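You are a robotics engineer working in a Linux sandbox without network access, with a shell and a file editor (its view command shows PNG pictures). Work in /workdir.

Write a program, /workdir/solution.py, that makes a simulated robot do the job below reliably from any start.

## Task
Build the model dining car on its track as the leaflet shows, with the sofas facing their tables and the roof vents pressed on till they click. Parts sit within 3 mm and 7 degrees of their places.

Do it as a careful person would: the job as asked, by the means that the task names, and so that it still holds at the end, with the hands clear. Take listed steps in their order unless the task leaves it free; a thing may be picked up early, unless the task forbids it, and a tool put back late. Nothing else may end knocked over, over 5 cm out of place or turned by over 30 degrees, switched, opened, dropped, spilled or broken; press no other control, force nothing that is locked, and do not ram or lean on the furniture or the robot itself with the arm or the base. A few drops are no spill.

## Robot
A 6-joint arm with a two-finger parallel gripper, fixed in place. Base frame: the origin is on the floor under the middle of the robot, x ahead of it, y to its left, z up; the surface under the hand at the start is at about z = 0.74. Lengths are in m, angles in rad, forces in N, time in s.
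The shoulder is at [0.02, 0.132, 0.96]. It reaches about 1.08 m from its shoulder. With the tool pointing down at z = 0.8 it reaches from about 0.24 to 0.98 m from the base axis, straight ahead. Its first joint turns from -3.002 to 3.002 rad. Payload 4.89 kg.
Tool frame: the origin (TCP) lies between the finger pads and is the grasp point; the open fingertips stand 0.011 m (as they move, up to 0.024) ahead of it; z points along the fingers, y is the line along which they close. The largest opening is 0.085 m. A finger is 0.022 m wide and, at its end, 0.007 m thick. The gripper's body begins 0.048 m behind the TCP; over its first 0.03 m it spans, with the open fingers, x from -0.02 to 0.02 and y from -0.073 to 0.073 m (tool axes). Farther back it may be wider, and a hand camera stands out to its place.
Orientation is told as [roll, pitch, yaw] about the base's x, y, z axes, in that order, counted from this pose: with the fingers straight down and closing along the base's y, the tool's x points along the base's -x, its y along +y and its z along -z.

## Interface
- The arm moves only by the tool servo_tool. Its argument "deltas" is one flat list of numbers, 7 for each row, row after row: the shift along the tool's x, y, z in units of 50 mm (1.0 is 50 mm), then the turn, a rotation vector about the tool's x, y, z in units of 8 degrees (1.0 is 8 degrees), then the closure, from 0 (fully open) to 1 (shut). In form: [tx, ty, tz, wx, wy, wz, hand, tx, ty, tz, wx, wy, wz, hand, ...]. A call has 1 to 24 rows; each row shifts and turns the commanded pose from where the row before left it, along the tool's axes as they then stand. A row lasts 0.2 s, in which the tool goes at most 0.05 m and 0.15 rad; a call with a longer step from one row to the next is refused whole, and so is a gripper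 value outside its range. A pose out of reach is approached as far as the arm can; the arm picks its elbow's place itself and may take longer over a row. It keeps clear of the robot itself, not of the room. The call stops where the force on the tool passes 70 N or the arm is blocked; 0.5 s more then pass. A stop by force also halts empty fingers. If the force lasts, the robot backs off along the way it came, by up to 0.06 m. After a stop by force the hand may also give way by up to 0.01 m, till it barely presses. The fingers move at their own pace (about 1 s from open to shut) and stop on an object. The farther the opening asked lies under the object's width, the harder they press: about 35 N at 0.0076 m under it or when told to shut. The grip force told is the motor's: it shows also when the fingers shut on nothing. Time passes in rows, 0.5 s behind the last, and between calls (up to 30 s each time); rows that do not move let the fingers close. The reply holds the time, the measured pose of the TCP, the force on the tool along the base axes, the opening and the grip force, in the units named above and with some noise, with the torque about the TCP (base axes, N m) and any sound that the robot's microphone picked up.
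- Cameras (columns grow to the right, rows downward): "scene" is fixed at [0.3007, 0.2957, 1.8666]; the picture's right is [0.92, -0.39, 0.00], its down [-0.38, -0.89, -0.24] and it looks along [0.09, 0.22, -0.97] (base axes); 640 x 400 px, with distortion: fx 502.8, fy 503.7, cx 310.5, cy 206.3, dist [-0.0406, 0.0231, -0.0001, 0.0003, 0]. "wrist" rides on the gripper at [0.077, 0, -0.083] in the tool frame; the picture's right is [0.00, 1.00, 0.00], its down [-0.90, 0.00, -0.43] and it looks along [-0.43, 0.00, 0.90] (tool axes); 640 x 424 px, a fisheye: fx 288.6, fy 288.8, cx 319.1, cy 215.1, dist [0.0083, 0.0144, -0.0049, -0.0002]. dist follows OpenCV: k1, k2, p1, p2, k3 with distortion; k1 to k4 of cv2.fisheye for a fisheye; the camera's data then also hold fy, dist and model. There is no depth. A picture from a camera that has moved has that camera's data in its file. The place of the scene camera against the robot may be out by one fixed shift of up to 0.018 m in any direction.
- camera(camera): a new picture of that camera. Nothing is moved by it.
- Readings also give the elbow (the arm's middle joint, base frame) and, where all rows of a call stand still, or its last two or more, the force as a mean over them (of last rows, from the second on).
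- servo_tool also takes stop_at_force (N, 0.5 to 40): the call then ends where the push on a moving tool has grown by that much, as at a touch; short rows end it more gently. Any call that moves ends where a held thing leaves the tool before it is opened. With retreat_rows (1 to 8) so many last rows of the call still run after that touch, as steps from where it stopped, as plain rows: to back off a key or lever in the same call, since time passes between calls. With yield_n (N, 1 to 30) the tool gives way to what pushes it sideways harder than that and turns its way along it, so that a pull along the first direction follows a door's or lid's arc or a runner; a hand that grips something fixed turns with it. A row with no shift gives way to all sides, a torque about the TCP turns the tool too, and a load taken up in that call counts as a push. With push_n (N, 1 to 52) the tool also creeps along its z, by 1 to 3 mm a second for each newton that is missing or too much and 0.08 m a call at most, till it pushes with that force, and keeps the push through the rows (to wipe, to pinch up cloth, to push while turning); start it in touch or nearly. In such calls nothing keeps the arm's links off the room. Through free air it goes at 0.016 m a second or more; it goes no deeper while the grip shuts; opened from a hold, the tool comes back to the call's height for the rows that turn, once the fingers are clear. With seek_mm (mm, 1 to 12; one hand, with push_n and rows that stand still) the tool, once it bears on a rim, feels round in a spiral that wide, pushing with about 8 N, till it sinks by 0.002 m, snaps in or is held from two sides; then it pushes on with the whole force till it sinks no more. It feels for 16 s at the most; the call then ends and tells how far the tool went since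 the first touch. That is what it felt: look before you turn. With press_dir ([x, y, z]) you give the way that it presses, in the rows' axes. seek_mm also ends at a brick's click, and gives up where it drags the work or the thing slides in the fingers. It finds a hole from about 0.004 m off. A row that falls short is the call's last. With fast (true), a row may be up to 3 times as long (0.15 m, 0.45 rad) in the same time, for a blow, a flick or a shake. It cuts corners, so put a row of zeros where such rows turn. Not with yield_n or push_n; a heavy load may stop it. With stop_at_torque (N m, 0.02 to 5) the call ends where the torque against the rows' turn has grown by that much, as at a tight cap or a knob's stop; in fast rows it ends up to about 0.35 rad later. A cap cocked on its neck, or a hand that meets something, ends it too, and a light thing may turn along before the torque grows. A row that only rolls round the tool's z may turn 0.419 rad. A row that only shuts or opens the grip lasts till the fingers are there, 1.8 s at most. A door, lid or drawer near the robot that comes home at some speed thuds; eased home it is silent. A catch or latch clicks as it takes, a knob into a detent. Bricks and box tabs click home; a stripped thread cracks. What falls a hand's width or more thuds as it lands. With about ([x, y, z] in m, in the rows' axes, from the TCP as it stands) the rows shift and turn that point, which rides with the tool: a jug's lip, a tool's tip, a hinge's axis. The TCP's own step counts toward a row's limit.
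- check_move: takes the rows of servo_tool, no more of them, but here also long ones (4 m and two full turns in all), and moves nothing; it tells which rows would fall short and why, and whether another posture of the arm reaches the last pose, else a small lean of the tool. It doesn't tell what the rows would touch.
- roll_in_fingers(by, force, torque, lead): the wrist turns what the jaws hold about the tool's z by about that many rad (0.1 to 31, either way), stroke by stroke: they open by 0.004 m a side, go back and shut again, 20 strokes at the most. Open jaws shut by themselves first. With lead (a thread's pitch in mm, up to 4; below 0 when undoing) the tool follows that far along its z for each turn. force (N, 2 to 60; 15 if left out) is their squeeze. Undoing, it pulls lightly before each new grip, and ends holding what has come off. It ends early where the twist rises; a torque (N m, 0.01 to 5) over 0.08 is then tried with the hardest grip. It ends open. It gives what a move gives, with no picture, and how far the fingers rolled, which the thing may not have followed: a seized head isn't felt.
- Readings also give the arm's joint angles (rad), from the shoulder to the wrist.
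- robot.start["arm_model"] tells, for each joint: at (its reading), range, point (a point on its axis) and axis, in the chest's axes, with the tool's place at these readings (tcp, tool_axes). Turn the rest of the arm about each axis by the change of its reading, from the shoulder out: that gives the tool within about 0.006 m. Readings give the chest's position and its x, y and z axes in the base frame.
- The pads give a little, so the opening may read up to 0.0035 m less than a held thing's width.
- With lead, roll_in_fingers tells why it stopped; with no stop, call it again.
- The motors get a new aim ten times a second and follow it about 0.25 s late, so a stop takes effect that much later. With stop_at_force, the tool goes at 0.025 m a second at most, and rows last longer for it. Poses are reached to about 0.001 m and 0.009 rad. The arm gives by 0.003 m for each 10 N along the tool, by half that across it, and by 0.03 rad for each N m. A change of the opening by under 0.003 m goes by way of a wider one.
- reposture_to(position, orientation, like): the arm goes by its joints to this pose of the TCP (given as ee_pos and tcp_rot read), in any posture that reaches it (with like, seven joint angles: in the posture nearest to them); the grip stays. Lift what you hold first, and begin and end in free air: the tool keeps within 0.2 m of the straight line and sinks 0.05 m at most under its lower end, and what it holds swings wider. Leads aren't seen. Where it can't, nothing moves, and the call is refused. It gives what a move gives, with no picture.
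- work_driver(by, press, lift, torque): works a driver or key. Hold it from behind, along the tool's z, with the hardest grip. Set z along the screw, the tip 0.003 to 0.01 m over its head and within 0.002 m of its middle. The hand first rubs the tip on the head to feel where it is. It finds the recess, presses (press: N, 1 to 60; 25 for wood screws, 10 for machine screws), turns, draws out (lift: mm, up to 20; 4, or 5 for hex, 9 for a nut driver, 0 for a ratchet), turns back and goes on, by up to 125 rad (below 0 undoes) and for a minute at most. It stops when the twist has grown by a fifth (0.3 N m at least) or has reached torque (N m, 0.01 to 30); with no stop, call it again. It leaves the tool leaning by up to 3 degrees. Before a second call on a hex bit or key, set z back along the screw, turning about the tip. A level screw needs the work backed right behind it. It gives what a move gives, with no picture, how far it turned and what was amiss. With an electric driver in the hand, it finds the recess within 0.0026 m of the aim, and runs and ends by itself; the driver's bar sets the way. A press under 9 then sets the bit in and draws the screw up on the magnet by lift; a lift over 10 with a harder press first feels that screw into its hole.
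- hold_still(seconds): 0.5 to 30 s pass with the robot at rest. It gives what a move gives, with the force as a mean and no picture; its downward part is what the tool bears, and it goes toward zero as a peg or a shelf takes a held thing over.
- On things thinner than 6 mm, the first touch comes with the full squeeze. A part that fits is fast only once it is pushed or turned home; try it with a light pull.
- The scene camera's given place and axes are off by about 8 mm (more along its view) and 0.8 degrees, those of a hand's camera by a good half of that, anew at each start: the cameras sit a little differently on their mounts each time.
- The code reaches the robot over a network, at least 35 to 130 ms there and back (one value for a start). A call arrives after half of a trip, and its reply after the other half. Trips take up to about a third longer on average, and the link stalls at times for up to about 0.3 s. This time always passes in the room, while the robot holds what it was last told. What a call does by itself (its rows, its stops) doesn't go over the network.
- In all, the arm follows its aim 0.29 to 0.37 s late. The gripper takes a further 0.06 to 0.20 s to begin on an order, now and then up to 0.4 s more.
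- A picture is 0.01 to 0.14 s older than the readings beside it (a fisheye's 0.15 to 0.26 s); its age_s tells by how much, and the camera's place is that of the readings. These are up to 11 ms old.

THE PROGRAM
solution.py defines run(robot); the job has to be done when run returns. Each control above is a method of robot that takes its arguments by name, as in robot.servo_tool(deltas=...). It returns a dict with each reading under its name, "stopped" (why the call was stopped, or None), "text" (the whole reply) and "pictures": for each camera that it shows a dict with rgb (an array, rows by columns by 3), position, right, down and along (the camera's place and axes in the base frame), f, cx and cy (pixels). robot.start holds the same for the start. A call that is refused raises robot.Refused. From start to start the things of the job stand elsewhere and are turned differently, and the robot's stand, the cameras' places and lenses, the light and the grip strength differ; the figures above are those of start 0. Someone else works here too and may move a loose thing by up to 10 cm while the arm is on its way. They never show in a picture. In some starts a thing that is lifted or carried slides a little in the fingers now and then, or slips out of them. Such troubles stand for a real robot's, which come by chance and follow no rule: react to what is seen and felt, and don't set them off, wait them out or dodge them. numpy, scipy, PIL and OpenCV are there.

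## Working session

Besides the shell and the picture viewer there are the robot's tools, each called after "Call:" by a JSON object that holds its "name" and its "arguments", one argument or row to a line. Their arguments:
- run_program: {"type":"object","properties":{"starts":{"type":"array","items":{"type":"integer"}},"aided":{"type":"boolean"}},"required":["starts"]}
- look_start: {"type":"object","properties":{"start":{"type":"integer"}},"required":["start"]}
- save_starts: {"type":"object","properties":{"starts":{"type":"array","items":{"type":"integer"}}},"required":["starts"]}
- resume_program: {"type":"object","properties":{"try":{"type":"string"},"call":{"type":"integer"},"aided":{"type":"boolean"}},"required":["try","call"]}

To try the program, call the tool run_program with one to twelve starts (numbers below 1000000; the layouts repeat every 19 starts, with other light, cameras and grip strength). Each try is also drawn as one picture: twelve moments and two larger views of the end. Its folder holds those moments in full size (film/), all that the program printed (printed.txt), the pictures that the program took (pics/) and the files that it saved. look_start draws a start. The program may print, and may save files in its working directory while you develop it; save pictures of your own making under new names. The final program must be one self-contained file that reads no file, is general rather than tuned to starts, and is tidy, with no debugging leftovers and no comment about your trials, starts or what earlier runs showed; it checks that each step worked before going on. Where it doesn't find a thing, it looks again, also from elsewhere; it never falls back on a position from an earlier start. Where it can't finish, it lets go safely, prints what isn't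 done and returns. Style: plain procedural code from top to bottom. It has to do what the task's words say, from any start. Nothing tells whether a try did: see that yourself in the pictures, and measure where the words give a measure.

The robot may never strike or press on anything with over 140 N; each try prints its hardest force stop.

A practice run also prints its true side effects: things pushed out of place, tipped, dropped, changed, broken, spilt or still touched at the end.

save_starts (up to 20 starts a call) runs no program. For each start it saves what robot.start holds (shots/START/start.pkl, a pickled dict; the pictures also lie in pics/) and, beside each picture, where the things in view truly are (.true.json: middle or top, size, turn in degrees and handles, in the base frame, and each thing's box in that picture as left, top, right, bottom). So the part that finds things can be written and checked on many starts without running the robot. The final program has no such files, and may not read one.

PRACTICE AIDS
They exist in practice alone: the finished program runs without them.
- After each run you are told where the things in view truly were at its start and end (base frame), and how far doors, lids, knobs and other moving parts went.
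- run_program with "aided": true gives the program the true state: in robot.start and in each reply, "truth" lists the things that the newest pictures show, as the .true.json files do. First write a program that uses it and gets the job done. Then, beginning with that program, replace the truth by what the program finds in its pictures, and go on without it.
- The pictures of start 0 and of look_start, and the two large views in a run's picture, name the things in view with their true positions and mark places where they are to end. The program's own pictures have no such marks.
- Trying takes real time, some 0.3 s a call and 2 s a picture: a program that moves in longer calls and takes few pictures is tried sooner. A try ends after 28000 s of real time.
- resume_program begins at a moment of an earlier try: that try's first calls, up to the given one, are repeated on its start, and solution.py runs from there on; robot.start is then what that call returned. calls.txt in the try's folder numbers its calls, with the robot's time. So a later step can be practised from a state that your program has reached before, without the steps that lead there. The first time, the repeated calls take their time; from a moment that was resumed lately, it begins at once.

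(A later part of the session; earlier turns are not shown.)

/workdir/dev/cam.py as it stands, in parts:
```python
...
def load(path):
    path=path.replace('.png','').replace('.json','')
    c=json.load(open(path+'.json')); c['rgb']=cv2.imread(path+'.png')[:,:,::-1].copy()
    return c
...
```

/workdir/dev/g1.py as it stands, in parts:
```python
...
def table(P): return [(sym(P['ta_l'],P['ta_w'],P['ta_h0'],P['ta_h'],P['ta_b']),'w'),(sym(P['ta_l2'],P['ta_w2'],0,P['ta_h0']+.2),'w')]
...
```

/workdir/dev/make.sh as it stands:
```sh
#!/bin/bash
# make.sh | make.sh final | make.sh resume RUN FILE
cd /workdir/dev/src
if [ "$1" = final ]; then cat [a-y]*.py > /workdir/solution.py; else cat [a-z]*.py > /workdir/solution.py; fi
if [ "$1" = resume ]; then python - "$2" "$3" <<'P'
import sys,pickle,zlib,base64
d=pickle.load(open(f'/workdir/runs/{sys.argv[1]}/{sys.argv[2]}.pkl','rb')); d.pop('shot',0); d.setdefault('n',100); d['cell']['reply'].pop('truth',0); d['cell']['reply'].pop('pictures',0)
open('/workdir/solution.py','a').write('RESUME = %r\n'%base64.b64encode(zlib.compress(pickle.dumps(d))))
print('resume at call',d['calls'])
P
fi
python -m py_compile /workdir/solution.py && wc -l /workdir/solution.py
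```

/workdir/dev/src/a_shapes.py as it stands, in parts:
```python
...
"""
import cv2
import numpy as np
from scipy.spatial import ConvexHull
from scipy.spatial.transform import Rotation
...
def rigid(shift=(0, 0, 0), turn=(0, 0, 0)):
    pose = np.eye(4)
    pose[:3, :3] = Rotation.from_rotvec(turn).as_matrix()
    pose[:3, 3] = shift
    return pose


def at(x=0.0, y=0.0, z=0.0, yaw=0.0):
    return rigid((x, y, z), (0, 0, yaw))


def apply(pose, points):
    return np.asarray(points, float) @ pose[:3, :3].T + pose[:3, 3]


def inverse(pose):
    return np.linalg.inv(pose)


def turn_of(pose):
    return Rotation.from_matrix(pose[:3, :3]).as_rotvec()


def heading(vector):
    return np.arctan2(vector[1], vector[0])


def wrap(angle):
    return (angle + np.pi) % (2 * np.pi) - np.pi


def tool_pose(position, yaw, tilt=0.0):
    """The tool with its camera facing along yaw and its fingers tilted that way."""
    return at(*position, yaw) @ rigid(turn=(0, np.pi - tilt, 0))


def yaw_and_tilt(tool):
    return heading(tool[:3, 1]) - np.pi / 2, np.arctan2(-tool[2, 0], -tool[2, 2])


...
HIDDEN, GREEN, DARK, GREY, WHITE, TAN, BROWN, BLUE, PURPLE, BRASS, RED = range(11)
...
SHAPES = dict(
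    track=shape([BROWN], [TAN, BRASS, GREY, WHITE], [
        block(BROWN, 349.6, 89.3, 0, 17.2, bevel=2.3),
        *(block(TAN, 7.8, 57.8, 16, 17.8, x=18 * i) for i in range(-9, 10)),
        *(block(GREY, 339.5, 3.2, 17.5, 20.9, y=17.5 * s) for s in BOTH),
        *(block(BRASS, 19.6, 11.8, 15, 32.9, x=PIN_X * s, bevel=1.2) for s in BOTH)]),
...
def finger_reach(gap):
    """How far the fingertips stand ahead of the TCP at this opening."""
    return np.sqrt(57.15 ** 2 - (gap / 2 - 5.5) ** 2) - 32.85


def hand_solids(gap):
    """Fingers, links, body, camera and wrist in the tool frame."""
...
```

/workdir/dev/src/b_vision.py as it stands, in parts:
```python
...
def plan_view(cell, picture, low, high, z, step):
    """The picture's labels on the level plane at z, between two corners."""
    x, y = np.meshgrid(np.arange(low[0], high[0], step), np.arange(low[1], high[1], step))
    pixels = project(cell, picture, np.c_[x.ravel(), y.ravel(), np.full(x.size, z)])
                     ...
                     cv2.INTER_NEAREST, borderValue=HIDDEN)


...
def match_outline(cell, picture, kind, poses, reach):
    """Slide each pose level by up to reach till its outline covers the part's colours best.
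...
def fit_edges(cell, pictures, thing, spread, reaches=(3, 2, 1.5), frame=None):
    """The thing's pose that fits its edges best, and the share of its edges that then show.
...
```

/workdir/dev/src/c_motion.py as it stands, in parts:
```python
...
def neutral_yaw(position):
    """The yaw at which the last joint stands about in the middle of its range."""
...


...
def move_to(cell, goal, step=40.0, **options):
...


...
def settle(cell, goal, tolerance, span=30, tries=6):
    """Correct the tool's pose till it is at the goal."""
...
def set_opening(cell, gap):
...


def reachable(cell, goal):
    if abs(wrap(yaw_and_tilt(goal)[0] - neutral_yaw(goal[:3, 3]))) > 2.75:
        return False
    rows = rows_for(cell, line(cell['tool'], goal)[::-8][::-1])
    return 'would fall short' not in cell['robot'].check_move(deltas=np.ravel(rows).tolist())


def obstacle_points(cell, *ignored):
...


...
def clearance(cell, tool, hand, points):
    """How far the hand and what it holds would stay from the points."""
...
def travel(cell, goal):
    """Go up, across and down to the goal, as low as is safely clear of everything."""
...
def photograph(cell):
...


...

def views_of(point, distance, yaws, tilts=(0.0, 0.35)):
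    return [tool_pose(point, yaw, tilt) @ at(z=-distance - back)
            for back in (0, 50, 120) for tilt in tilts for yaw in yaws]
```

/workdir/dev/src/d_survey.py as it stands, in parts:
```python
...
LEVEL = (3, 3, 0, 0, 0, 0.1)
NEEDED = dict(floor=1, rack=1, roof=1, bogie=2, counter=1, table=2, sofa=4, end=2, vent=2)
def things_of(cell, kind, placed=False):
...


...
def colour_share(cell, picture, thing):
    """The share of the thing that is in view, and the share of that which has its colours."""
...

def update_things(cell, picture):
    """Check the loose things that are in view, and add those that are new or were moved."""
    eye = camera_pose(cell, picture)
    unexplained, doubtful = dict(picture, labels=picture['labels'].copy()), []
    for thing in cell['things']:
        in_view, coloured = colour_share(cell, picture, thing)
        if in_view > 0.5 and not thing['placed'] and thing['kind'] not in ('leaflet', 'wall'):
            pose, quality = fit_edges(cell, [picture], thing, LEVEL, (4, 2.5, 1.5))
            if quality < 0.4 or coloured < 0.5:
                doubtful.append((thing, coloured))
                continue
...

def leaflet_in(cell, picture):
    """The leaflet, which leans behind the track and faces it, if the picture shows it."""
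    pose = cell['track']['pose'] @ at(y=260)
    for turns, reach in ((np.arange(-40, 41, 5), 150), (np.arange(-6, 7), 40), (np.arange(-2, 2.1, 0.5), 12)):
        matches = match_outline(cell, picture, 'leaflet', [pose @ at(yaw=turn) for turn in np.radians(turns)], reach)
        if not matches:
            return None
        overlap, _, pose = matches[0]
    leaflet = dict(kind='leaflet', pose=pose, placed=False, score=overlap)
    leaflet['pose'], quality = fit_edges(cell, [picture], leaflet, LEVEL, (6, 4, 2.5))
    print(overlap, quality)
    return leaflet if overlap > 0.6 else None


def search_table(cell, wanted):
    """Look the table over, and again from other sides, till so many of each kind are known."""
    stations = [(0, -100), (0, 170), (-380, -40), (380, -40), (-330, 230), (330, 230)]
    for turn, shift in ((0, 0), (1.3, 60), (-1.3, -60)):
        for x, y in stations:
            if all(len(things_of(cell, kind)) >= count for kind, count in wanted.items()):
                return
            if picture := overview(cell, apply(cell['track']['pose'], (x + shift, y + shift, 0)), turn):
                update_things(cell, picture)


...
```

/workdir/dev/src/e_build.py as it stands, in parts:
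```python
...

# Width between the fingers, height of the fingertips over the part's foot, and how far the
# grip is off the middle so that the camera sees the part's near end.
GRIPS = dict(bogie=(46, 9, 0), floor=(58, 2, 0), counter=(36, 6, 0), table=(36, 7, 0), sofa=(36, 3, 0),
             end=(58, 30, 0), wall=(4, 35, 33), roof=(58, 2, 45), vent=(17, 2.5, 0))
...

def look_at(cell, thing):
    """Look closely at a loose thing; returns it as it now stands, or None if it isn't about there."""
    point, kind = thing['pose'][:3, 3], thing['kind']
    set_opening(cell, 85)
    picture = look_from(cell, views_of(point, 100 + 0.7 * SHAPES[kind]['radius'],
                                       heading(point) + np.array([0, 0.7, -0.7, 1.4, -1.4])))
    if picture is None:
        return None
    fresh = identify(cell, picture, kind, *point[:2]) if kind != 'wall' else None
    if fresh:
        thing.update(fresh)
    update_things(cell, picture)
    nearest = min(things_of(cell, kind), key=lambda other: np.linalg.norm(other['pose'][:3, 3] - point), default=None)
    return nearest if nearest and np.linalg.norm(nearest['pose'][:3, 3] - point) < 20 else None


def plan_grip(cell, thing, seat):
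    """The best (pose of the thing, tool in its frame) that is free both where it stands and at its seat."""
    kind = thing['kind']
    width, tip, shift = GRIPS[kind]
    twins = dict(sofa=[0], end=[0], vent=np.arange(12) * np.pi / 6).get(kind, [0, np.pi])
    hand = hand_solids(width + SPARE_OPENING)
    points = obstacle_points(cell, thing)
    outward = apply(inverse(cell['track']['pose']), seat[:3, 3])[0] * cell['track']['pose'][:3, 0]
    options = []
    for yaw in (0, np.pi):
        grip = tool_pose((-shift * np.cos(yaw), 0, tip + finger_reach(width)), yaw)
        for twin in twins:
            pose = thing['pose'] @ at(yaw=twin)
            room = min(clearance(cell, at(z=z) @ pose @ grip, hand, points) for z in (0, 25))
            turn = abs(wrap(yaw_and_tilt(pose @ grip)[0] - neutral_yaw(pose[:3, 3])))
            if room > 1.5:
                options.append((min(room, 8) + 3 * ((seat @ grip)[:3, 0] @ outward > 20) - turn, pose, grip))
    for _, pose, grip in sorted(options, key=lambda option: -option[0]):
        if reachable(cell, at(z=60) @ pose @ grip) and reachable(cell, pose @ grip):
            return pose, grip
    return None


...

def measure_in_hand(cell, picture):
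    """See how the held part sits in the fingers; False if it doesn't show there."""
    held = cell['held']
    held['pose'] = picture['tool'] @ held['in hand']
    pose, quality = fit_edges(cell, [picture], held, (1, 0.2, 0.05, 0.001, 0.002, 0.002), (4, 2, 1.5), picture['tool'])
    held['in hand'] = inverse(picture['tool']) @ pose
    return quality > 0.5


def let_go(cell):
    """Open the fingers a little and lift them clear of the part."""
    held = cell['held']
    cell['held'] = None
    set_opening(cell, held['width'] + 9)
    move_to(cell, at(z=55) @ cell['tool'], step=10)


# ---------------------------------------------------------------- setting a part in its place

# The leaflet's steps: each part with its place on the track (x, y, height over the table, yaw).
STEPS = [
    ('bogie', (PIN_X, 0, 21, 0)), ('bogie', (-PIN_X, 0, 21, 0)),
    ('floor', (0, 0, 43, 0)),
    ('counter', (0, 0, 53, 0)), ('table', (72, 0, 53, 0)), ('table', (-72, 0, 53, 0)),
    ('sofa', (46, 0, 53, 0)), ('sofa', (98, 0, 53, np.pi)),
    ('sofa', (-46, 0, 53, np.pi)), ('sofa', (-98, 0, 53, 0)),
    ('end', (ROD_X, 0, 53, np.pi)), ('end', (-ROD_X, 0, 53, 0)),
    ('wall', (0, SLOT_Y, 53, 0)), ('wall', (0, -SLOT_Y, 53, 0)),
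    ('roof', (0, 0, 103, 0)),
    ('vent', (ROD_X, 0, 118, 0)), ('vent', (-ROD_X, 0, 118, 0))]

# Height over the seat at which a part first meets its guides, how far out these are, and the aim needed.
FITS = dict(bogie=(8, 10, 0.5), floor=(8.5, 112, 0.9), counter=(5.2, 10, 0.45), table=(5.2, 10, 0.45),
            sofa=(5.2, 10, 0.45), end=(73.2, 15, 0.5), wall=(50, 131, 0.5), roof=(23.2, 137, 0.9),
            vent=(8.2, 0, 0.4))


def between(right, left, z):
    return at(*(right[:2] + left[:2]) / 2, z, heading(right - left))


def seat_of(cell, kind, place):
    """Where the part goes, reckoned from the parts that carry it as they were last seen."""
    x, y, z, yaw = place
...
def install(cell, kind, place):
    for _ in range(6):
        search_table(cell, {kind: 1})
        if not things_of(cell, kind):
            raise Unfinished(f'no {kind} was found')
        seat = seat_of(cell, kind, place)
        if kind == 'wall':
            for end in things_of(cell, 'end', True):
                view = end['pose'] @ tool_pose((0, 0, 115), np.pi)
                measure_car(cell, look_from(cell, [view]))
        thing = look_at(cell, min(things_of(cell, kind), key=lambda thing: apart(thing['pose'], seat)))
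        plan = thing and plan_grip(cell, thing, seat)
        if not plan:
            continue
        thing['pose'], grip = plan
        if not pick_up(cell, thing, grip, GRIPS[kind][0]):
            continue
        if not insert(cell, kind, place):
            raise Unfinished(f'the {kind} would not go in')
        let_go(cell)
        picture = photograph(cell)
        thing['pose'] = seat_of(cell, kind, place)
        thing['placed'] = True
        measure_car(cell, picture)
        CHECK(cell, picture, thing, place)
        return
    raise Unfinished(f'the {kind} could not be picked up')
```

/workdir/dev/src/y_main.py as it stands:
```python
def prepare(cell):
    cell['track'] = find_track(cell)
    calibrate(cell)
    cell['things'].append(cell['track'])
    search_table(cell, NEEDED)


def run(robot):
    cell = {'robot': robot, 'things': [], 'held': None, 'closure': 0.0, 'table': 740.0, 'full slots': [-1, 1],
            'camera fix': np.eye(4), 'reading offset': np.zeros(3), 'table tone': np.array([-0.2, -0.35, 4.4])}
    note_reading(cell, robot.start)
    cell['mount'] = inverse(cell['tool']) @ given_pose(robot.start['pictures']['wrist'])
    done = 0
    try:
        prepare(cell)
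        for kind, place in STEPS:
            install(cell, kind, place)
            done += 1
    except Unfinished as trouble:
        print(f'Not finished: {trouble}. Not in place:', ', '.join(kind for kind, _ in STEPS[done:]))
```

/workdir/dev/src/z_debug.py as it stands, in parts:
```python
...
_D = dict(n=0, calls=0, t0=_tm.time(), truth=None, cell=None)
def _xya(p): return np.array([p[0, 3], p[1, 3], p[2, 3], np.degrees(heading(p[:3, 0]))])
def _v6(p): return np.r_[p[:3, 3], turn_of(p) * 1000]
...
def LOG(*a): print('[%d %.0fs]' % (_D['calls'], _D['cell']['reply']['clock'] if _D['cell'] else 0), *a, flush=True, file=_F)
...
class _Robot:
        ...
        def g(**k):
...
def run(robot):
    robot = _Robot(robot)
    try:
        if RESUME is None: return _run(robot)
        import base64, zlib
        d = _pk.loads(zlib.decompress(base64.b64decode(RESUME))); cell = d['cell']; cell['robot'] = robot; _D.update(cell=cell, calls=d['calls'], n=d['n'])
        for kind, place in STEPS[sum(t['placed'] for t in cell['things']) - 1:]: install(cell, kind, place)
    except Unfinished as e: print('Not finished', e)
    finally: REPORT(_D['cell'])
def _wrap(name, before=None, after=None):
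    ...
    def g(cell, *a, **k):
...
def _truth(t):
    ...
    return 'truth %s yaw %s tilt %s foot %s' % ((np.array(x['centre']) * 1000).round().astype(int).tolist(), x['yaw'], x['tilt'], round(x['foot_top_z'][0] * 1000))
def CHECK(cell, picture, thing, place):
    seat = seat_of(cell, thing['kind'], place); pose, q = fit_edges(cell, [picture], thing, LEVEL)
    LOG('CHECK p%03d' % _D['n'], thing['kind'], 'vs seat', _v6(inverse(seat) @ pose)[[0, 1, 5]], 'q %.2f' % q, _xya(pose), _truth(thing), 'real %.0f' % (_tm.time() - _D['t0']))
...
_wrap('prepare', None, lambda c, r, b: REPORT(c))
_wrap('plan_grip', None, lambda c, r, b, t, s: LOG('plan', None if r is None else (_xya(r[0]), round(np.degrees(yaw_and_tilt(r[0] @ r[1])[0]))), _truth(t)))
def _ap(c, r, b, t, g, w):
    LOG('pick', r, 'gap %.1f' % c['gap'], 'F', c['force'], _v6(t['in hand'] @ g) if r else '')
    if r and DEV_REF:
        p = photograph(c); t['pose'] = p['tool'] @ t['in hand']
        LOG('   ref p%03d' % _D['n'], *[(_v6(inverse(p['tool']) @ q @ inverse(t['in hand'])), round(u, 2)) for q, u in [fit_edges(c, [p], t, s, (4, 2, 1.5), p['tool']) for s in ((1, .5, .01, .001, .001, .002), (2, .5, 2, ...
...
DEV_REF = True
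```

View /tmp/a.png

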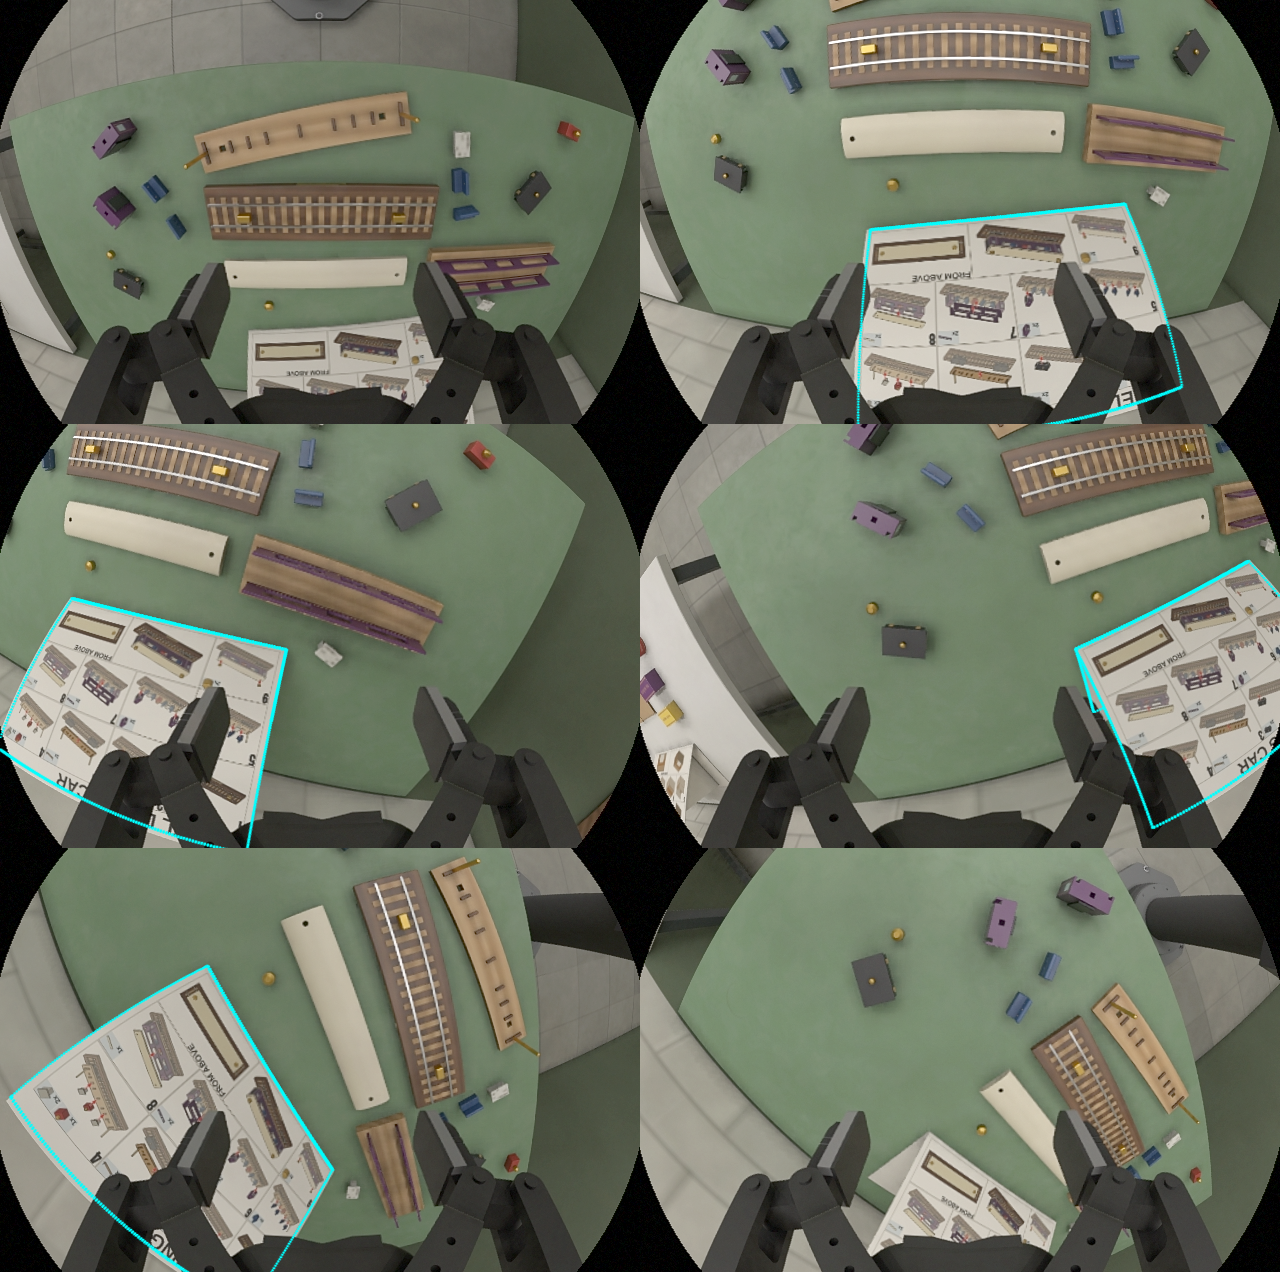

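```bash
cd /workdir; python - <<'E'
p='/workdir/dev/src/d_survey.py'; s=open(p).read()
a=s.index("def leaflet_in"); b=s.index("def search_table")
s=s[:a]+s[b:]
s=s.replace('''def update_things(cell, picture):
    """Check the loose things that are in view, and add those that are new or were moved."""
''','''def detect_leaflet(cell, picture):
    """The leaflet, which leans behind the track and faces it, if the picture shows it."""
    leaflet = dict(kind='leaflet', pose=cell['track']['pose'] @ at(y=260), placed=False)
    for turns, reach in ((np.arange(-40, 41, 5), 150), (np.arange(-6, 7), 40), (np.arange(-2, 2.1, 0.5), 12)):
        poses = [leaflet['pose'] @ at(yaw=turn) for turn in np.radians(turns)]
        for leaflet['score'], _, leaflet['pose'] in match_outline(cell, picture, 'leaflet', poses, reach)[:1]:
            pass
    leaflet['pose'], quality = fit_edges(cell, [picture], leaflet, LEVEL, (6, 4, 2.5))
    return [leaflet] if leaflet.get('score', 0) > 0.68 and quality > 0.5 else []


def update_things(cell, picture):
    """Check the loose things that are in view, and add those that are new or were moved."""
    if not things_of(cell, 'leaflet'):
        cell['things'] += detect_leaflet(cell, picture)
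    cell['bare'] |= plan_view(cell, picture, (-1200, -1200), (1200, 1200), cell['table'], 10) == GREEN
''')
s=s.replace('''        for leaflet['score'], _, leaflet['pose'] in match_outline(cell, picture, 'leaflet', poses, reach)[:1]:
            pass
    leaflet['pose'], quality = fit_edges(cell, [picture], leaflet, LEVEL, (6, 4, 2.5))
    return [leaflet] if leaflet.get('score', 0) > 0.68 and quality > 0.5 else []
''','''        matches = match_outline(cell, picture, 'leaflet', poses, reach)
        if not matches:
            return []
        leaflet['score'], _, leaflet['pose'] = matches[0]
    leaflet['pose'], quality = fit_edges(cell, [picture], leaflet, LEVEL, (6, 4, 2.5))
    return [leaflet] if leaflet['score'] > 0.68 and quality > 0.5 else []
''')
open(p,'w').write(s)

p='/workdir/dev/src/y_main.py'; s=open(p).read()
s=s.replace("search_table(cell, NEEDED)","search_table(cell, dict(NEEDED, leaflet=1))")
s=s.replace("'table tone': np.array([-0.2, -0.35, 4.4])}","'table tone': np.array([-0.2, -0.35, 4.4]),\n            'bare': np.zeros((240, 240), bool)}")
open(p,'w').write(s)

p='/workdir/dev/src/c_motion.py'; s=open(p).read()
s=s.replace("tilts=(0.0, 0.35)):","tilts=(0.0, 0.35, 0.65)):")
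open(p,'w').write(s)

p='/workdir/dev/src/e_build.py'; s=open(p).read()
a=s.index("# Width between the fingers"); b=s.index("def look_at")
s=s[:a]+'''# The ways to pinch a part, across it and then along it: the width between the fingers, the
# middle of that width, and the heights over the part's foot that the fingertips may have.
PINCHES = dict(bogie=[(46, 0, (9, 14)), (66, 0, (9, 14))], floor=[(58, 0, (2,))],
               counter=[(36, 0, (6, 14)), (22, 0, (6, 14))], table=[(36, 0, (7, 14)), (24, 0, (7, 14))],
               sofa=[(36, 0, (3, 8)), (18, 0, (3, 7))], end=[(58, 0, (30, 38)), (29, -2, (30,))],
               wall=[(4, 0, (35,))], roof=[(58, 0, (2,))], vent=[(17, 0, (2.5,))])
# How far off its middle a part may be gripped; long ones so that the camera sees their near end.
SHIFTS = dict(floor=(0, 20, -20, 40), wall=(33, -28), roof=(45, 25, 0), vent=(0,))


'''+s[b:]
a=s.index("def plan_grip"); b=s.index("def measure_in_hand")
s=s[:a]+'''def twins_of(kind, pose):
    """The poses in which the part looks just the same."""
    turns = dict(sofa=1, end=1, vent=12).get(kind, 2)
    return [pose @ at(yaw=2 * np.pi * k / turns) for k in range(turns)]


def grips_for(kind, fitting):
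    """The grips for the part with their drawbacks; to fit it into the car it is held across and upright."""
    grips = []
    for axis, (width, middle, heights) in enumerate(PINCHES[kind][:1 if fitting else 2]):
        for tilt, side, (i, height), (j, shift), spare in product(
                [0] if fitting else (0, 0.25, -0.25, 0.5, -0.5, -0.75, -1.0), (0, np.pi),
                enumerate(heights), enumerate(SHIFTS.get(kind, (0, 5, -5))), (11, 7)):
            tips = at(x=middle, z=height + 11 * abs(np.sin(tilt)), yaw=axis * np.pi / 2 + side) @ at(x=-shift)
            grips.append(dict(tool=tips @ tool_pose((0, 0, 0), 0, tilt) @ at(z=-finger_reach(width)),
                              width=width, opening=width + spare,
                              drawback=4 * abs(tilt) + 2 * i + 3 * j + (11 - spare) / 2))
    return grips


def room_for(cell, tool, hand, points):
    """How far the hand stays from the points and the table as it comes down to this pose."""
    corners = apply(tool, np.vstack([part['corners'] for part in hand]))
    if corners[:, 2].min() < cell['table'] + 1.5:
        return 0.0
    return min(clearance(cell, pose, hand, points) for pose in (tool, tool @ at(z=-25), at(z=20) @ tool @ at(z=-45)))


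def plan_grip(cell, thing, goal, fitting):
    """The best grip that is free and in reach where the part stands and at the goal.

    Returns it with the part's pose (of those that look the same) that goes with it.
    """
    kind, track = thing['kind'], cell['track']['pose']
    points = obstacle_points(cell, thing)
    outward = apply(inverse(track), goal[:3, 3])[0] * track[:3, 0]
    options = []
    for grip, pose in product(grips_for(kind, fitting), twins_of(kind, thing['pose'])):
        turn = abs(wrap(yaw_and_tilt(pose @ grip['tool'])[0] - neutral_yaw(pose[:3, 3])))
        camera_inside = fitting and (goal @ grip['tool'])[:3, 0] @ outward < -20
        options.append((grip['drawback'] + turn + 3 * camera_inside, grip, pose))
    hands = {opening: hand_solids(opening) for opening in {grip['opening'] for _, grip, _ in options}}
    best, least, too_far = None, np.inf, np.inf
    for cost, grip, pose in sorted(options, key=lambda option: option[0]):
        tool = pose @ grip['tool']
        wrist = np.hypot(*apply(tool, (0, 0, -250))[:2])
        if cost > least or wrist > too_far:
            continue
        room = room_for(cell, tool, hands[grip['opening']], points)
        cost += 2 * max(5 - room, 0)
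        if room > 1.5 and cost < least and within_last_joint(tool) and (not fitting or within_last_joint(goal @ grip['tool'])):
            if reachable(cell, tool) and reachable(cell, at(z=20) @ tool @ at(z=-45)):
                best, least = (grip, pose), cost
            elif wrist > 800:
                too_far = wrist - 2
    return best


def pick_up(cell, thing, grip):
    """Take the thing with this grip; False if it wasn't there to take."""
    cloud = apply(inverse(grip['tool']), SHAPES[thing['kind']]['cloud'])
    near_side = cloud[np.hypot(cloud[:, 0], cloud[:, 1]) < 45, 2].min()
    back = at(z=near_side - 8 - finger_reach(grip['width']))
    set_opening(cell, grip['opening'])
    travel(cell, thing['pose'] @ grip['tool'] @ back)
    picture = photograph(cell)
    pose, quality = fit_edges(cell, [picture], thing, LEVEL, (6, 3, 1.5))
    if quality < 0.55 or colour_share(cell, picture, thing)[1] < 0.6:
        return False
    thing['pose'], tool = pose, pose @ grip['tool']
    settle(cell, tool @ back, 1.0)
    if move_to(cell, tool, step=4, stop_at_force=5):
        settle(cell, tool, 0.7)
        set_opening(cell, 0)
        if abs(cell['gap'] - grip['width']) < 3:
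            # Shutting squares the part between the pads; what is left of the miss stays.
            miss = inverse(cell['tool']) @ tool
            thing['in hand'] = rigid(miss[:3, 3] * (1, 0, 1), turn_of(miss) * (0, 1, 0)) @ inverse(grip['tool'])
            thing['grip'], cell['held'] = grip, thing
            if 'slot' in thing:
                cell['full slots'].remove(thing.pop('slot'))
            return True
        set_opening(cell, grip['opening'])
    move_to(cell, cell['tool'] @ back, step=10)
    return False


'''+s[b:]
a=s.index("def let_go"); b=s.index("# ---------------------------------------------------------------- setting a part")
s=s[:a]+'''def let_go(cell):
    """Open the fingers a little and draw them back clear of the part."""
    held = cell['held']
    cell['held'] = None
    set_opening(cell, held['grip']['width'] + 9)
    move_to(cell, cell['tool'] @ at(z=-55), step=10)


def free_spot(cell, thing):
    """A bare place on the table near the thing, well in reach and with room for the hand all round."""
    radius = SHAPES[thing['kind']]['radius']
    room = cv2.distanceTransform(cell['bare'].astype(np.uint8), cv2.DIST_L2, 5) * 10
    spots = np.argwhere(room > 25)[:, ::-1] * 10.0 - 1200
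    spots = spots[abs(np.hypot(*spots.T) - 650) < 170]
    points = obstacle_points(cell, thing)
    free = cKDTree(points[:, :2]).query(spots)[0] - radius
    best = spots[np.argmax(8 * np.minimum(free, 65) - np.linalg.norm(spots - thing['pose'][:2, 3], axis=1))]
    return at(*best, cell['table'])


def set_down(cell):
    """Stand the held part on a free spot of the table."""
    held = cell['held']
    spot = free_spot(cell, held)
    turn = neutral_yaw(spot[:3, 3]) - yaw_and_tilt(inverse(held['in hand']))[0]
    facing = min(wrap(turn + np.array([0, -0.8, 0.8])), key=lambda yaw: 0)
    goal = spot @ at(yaw=facing) @ inverse(held['in hand'])
    travel(cell, at(z=12) @ goal)
    move_to(cell, at(z=-2) @ goal, step=1.5, stop_at_force=3)
    let_go(cell)
    held['pose'] = at(*held['pose'][:2, 3], cell['table'], heading(held['pose'][:3, 0]))


'''+s[b:]
s=s.replace('''    turn = neutral_yaw(spot[:3, 3]) - yaw_and_tilt(inverse(held['in hand']))[0]
    facing = min(wrap(turn + np.array([0, -0.8, 0.8])), key=lambda yaw: 0)
    goal = spot @ at(yaw=facing) @ inverse(held['in hand'])
''','''    yaw, tilt = yaw_and_tilt(inverse(held['in hand']))
    goal = spot @ at(yaw=neutral_yaw(spot[:3, 3]) - yaw + (2.2 if tilt < -0.3 else 0)) @ inverse(held['in hand'])
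''')
s=s.replace('''        plan = thing and plan_grip(cell, thing, seat)
        if not plan:
            continue
        thing['pose'], grip = plan
        if not pick_up(cell, thing, grip, GRIPS[kind][0]):
            continue
''','''        if not thing:
            continue
        fitting = plan_grip(cell, thing, seat, True)
        plan = fitting or plan_grip(cell, thing, seat, False)
        if not plan:
            continue
        grip, thing['pose'] = plan
        if not pick_up(cell, thing, grip):
            continue
        if not fitting:
            set_down(cell)
            continue
''')
s=s.replace("        CHECK(cell, picture, thing, place)\n","        CHECK(cell, picture, thing, place)\n")
open(p,'w').write(s)

p='/workdir/dev/src/c_motion.py'; s=open(p).read()
s=s.replace('''def reachable(cell, goal):
    if abs(wrap(yaw_and_tilt(goal)[0] - neutral_yaw(goal[:3, 3]))) > 2.75:
        return False
''','''def within_last_joint(tool):
    return abs(wrap(yaw_and_tilt(tool)[0] - neutral_yaw(tool[:3, 3]))) < 2.75


def reachable(cell, goal):
    if not within_last_joint(goal):
        return False
''')
open(p,'w').write(s)
p='/workdir/dev/src/a_shapes.py'; s=open(p).read()
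s=s.replace("import cv2\n","from itertools import product\n\nimport cv2\n").replace("import ConvexHull","import ConvexHull, cKDTree")
open(p,'w').write(s)

p='/workdir/dev/src/z_debug.py'; s=open(p).read()
a=s.index("_wrap('plan_grip'"); b=s.index("    if r and DEV_REF")
s=s[:a]+'''_wrap('plan_grip', lambda c, *a: _tm.time(), lambda c, r, b, t, s, f: LOG('plan', f, '%.1fs' % (_tm.time() - b), None if r is None else (_xya(r[1]), np.degrees(yaw_and_tilt(r[1] @ r[0]['tool'])).round().tolist(), r[0]['width'], r[0]['opening'], r[0]['tool'][:3, 3]), _truth(t)))
_wrap('set_down', lambda c: c['held'], lambda c, r, t: LOG('set down', _xya(t['pose'])))
def _ap(c, r, b, t, g):
    LOG('pick', r, 'gap %.1f' % c['gap'], 'F', c['force'], _v6(t['in hand'] @ g['tool']) if r else '')
'''+s[b:]
s=s.replace("cell['robot'] = robot; _D.update","cell['robot'] = robot; cell.setdefault('bare', np.zeros((240, 240), bool)); cell['things'] = [t for t in cell['things'] if t['kind'] != 'leaflet' or t['pose'][1, 3] > 200]; _D.update")
open(p,'w').write(s)
E
cat > /tmp/t1.py <<'E'
exec(open('/workdir/dev/off.py').read())
d=pickle.load(open('/workdir/runs/013_start0/s04.pkl','rb')); cell=d['cell']
reachable=lambda c,g: within_last_joint(g)
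for t in cell['things']:
    if not t['placed'] and t['kind'] in PINCHES:
        t0=time.time(); r=plan_grip(cell,t,seat_of(cell,'table',(72,0,53,0)),True); print(t['kind'],time.time()-t0,r and (r[0]['tool'][:3,3],r[0]['opening'],r[0]['drawback']))
E
python /tmp/t1.py; dev/make.sh resume 013_start0 s04
```

```text
table 0.12976408004760742 (array([ 0.  , -0.  , 36.92]), 43, 4.0)
sofa 0.02461552619934082 (array([ 0.  , -0.  , 25.92]), 47, 0.0)
sofa 0.08222365379333496 (array([ 0.  , -0.  , 30.92]), 43, 4.0)
sofa 0.02550983428955078 (array([ 0.  , -0.  , 25.92]), 47, 0.0)
sofa 0.02560257911682129 (array([-0.  ,  0.  , 25.92]), 47, 0.0)
end 0.029456138610839844 (array([-0.  ,  0.  , 49.24]), 69, 0.0)
end 0.022429704666137695 (array([ 0.  , -0.  , 49.24]), 69, 0.0)
vent 0.018926382064819336 (array([ 0.  , -0.  , 26.72]), 28, 0.0)
table 0.021201372146606445 (array([ 0.  , -0.  , 29.92]), 47, 0.0)
roof 0.022969484329223633 (array([45.  , -0.  , 21.24]), 69, 0.0)
vent 0.020271778106689453 (array([ 0.  , -0.  , 26.72]), 28, 0.0)
wall 0.021367788314819336 (array([33.  , -0.  , 59.19]), 15, 0.0)
wall 0.020502567291259766 (array([33.  , -0.  , 59.19]), 15, 0.0)
resume at call 243
1202 /workdir/solution.py
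```

Call:
{"name": "resume_program", "arguments": {
  "try": "013_start0",
  "call": 243,
  "aided": true
}}

```text
start 0: the program ran to its end; ended at 1088 s after 348 calls; force stops 0; side effects: car roof is still touched; car vent0 is still touched; picture: runs/014_start0/film.png
truly, at the start (base frame, m): bogie middle [0.188, 0.695, 0.755], turned 7.0 degrees; bogie middle [0.856, 0.302, 0.755], turned -71.0 degrees; carriage floor middle [0.405, 0.365, 0.781], turned 146.0 degrees; model sofa middle [0.309, 0.634, 0.754], turned -124.0 degrees; model sofa middle [0.286, 0.58, 0.754], turned 147.0 degrees; model sofa middle [0.622, 0.254, 0.754], turned -11.0 degrees; model sofa middle [0.657, 0.317, 0.754], turned 159.0 degrees; model table middle [0.378, 0.847, 0.75], turned -158.0 degrees; model table middle [0.251, 0.534, 0.75], turned 142.0 degrees; model counter middle [0.065, 0.66, 0.759], turned 31.0 degrees; carriage end middle [0.598, 0.154, 0.765], turned 78.0 degrees; carriage end middle [0.7, 0.21, 0.765], turned 175.0 degrees; window wall middle [0.304, 0.757, 0.771], turned -45.0 degrees; window wall middle [0.339, 0.792, 0.771], turned -45.0 degrees; carriage roof middle [0.559, 0.544, 0.748], turned -44.0 degrees; roof vent middle [0.673, 0.536, 0.747], turned -158.0 degrees
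truly, at the end (base frame, m): bogie middle [0.55, 0.392, 0.776], turned 135.0 degrees; carriage floor middle [0.47, 0.471, 0.825], turned 135.0 degrees; carriage end middle [0.371, 0.569, 0.819], turned 134.0 degrees; carriage end middle [0.569, 0.373, 0.818], turned -44.0 degrees; window wall middle [0.453, 0.454, 0.818], turned 135.0 degrees; carriage roof middle [0.47, 0.471, 0.851], turned -45.0 degrees; roof vent middle [0.568, 0.374, 0.866], turned -53.0 degrees; roof vent middle [0.83, 0.239, 0.747], turned -137.0 degrees; track plinth middle [0.47, 0.47, 0.756], turned -45.0 degrees; leaflet middle [0.659, 0.759, 0.873], turned -39.0 degrees
Not finished the vent would not go in
```

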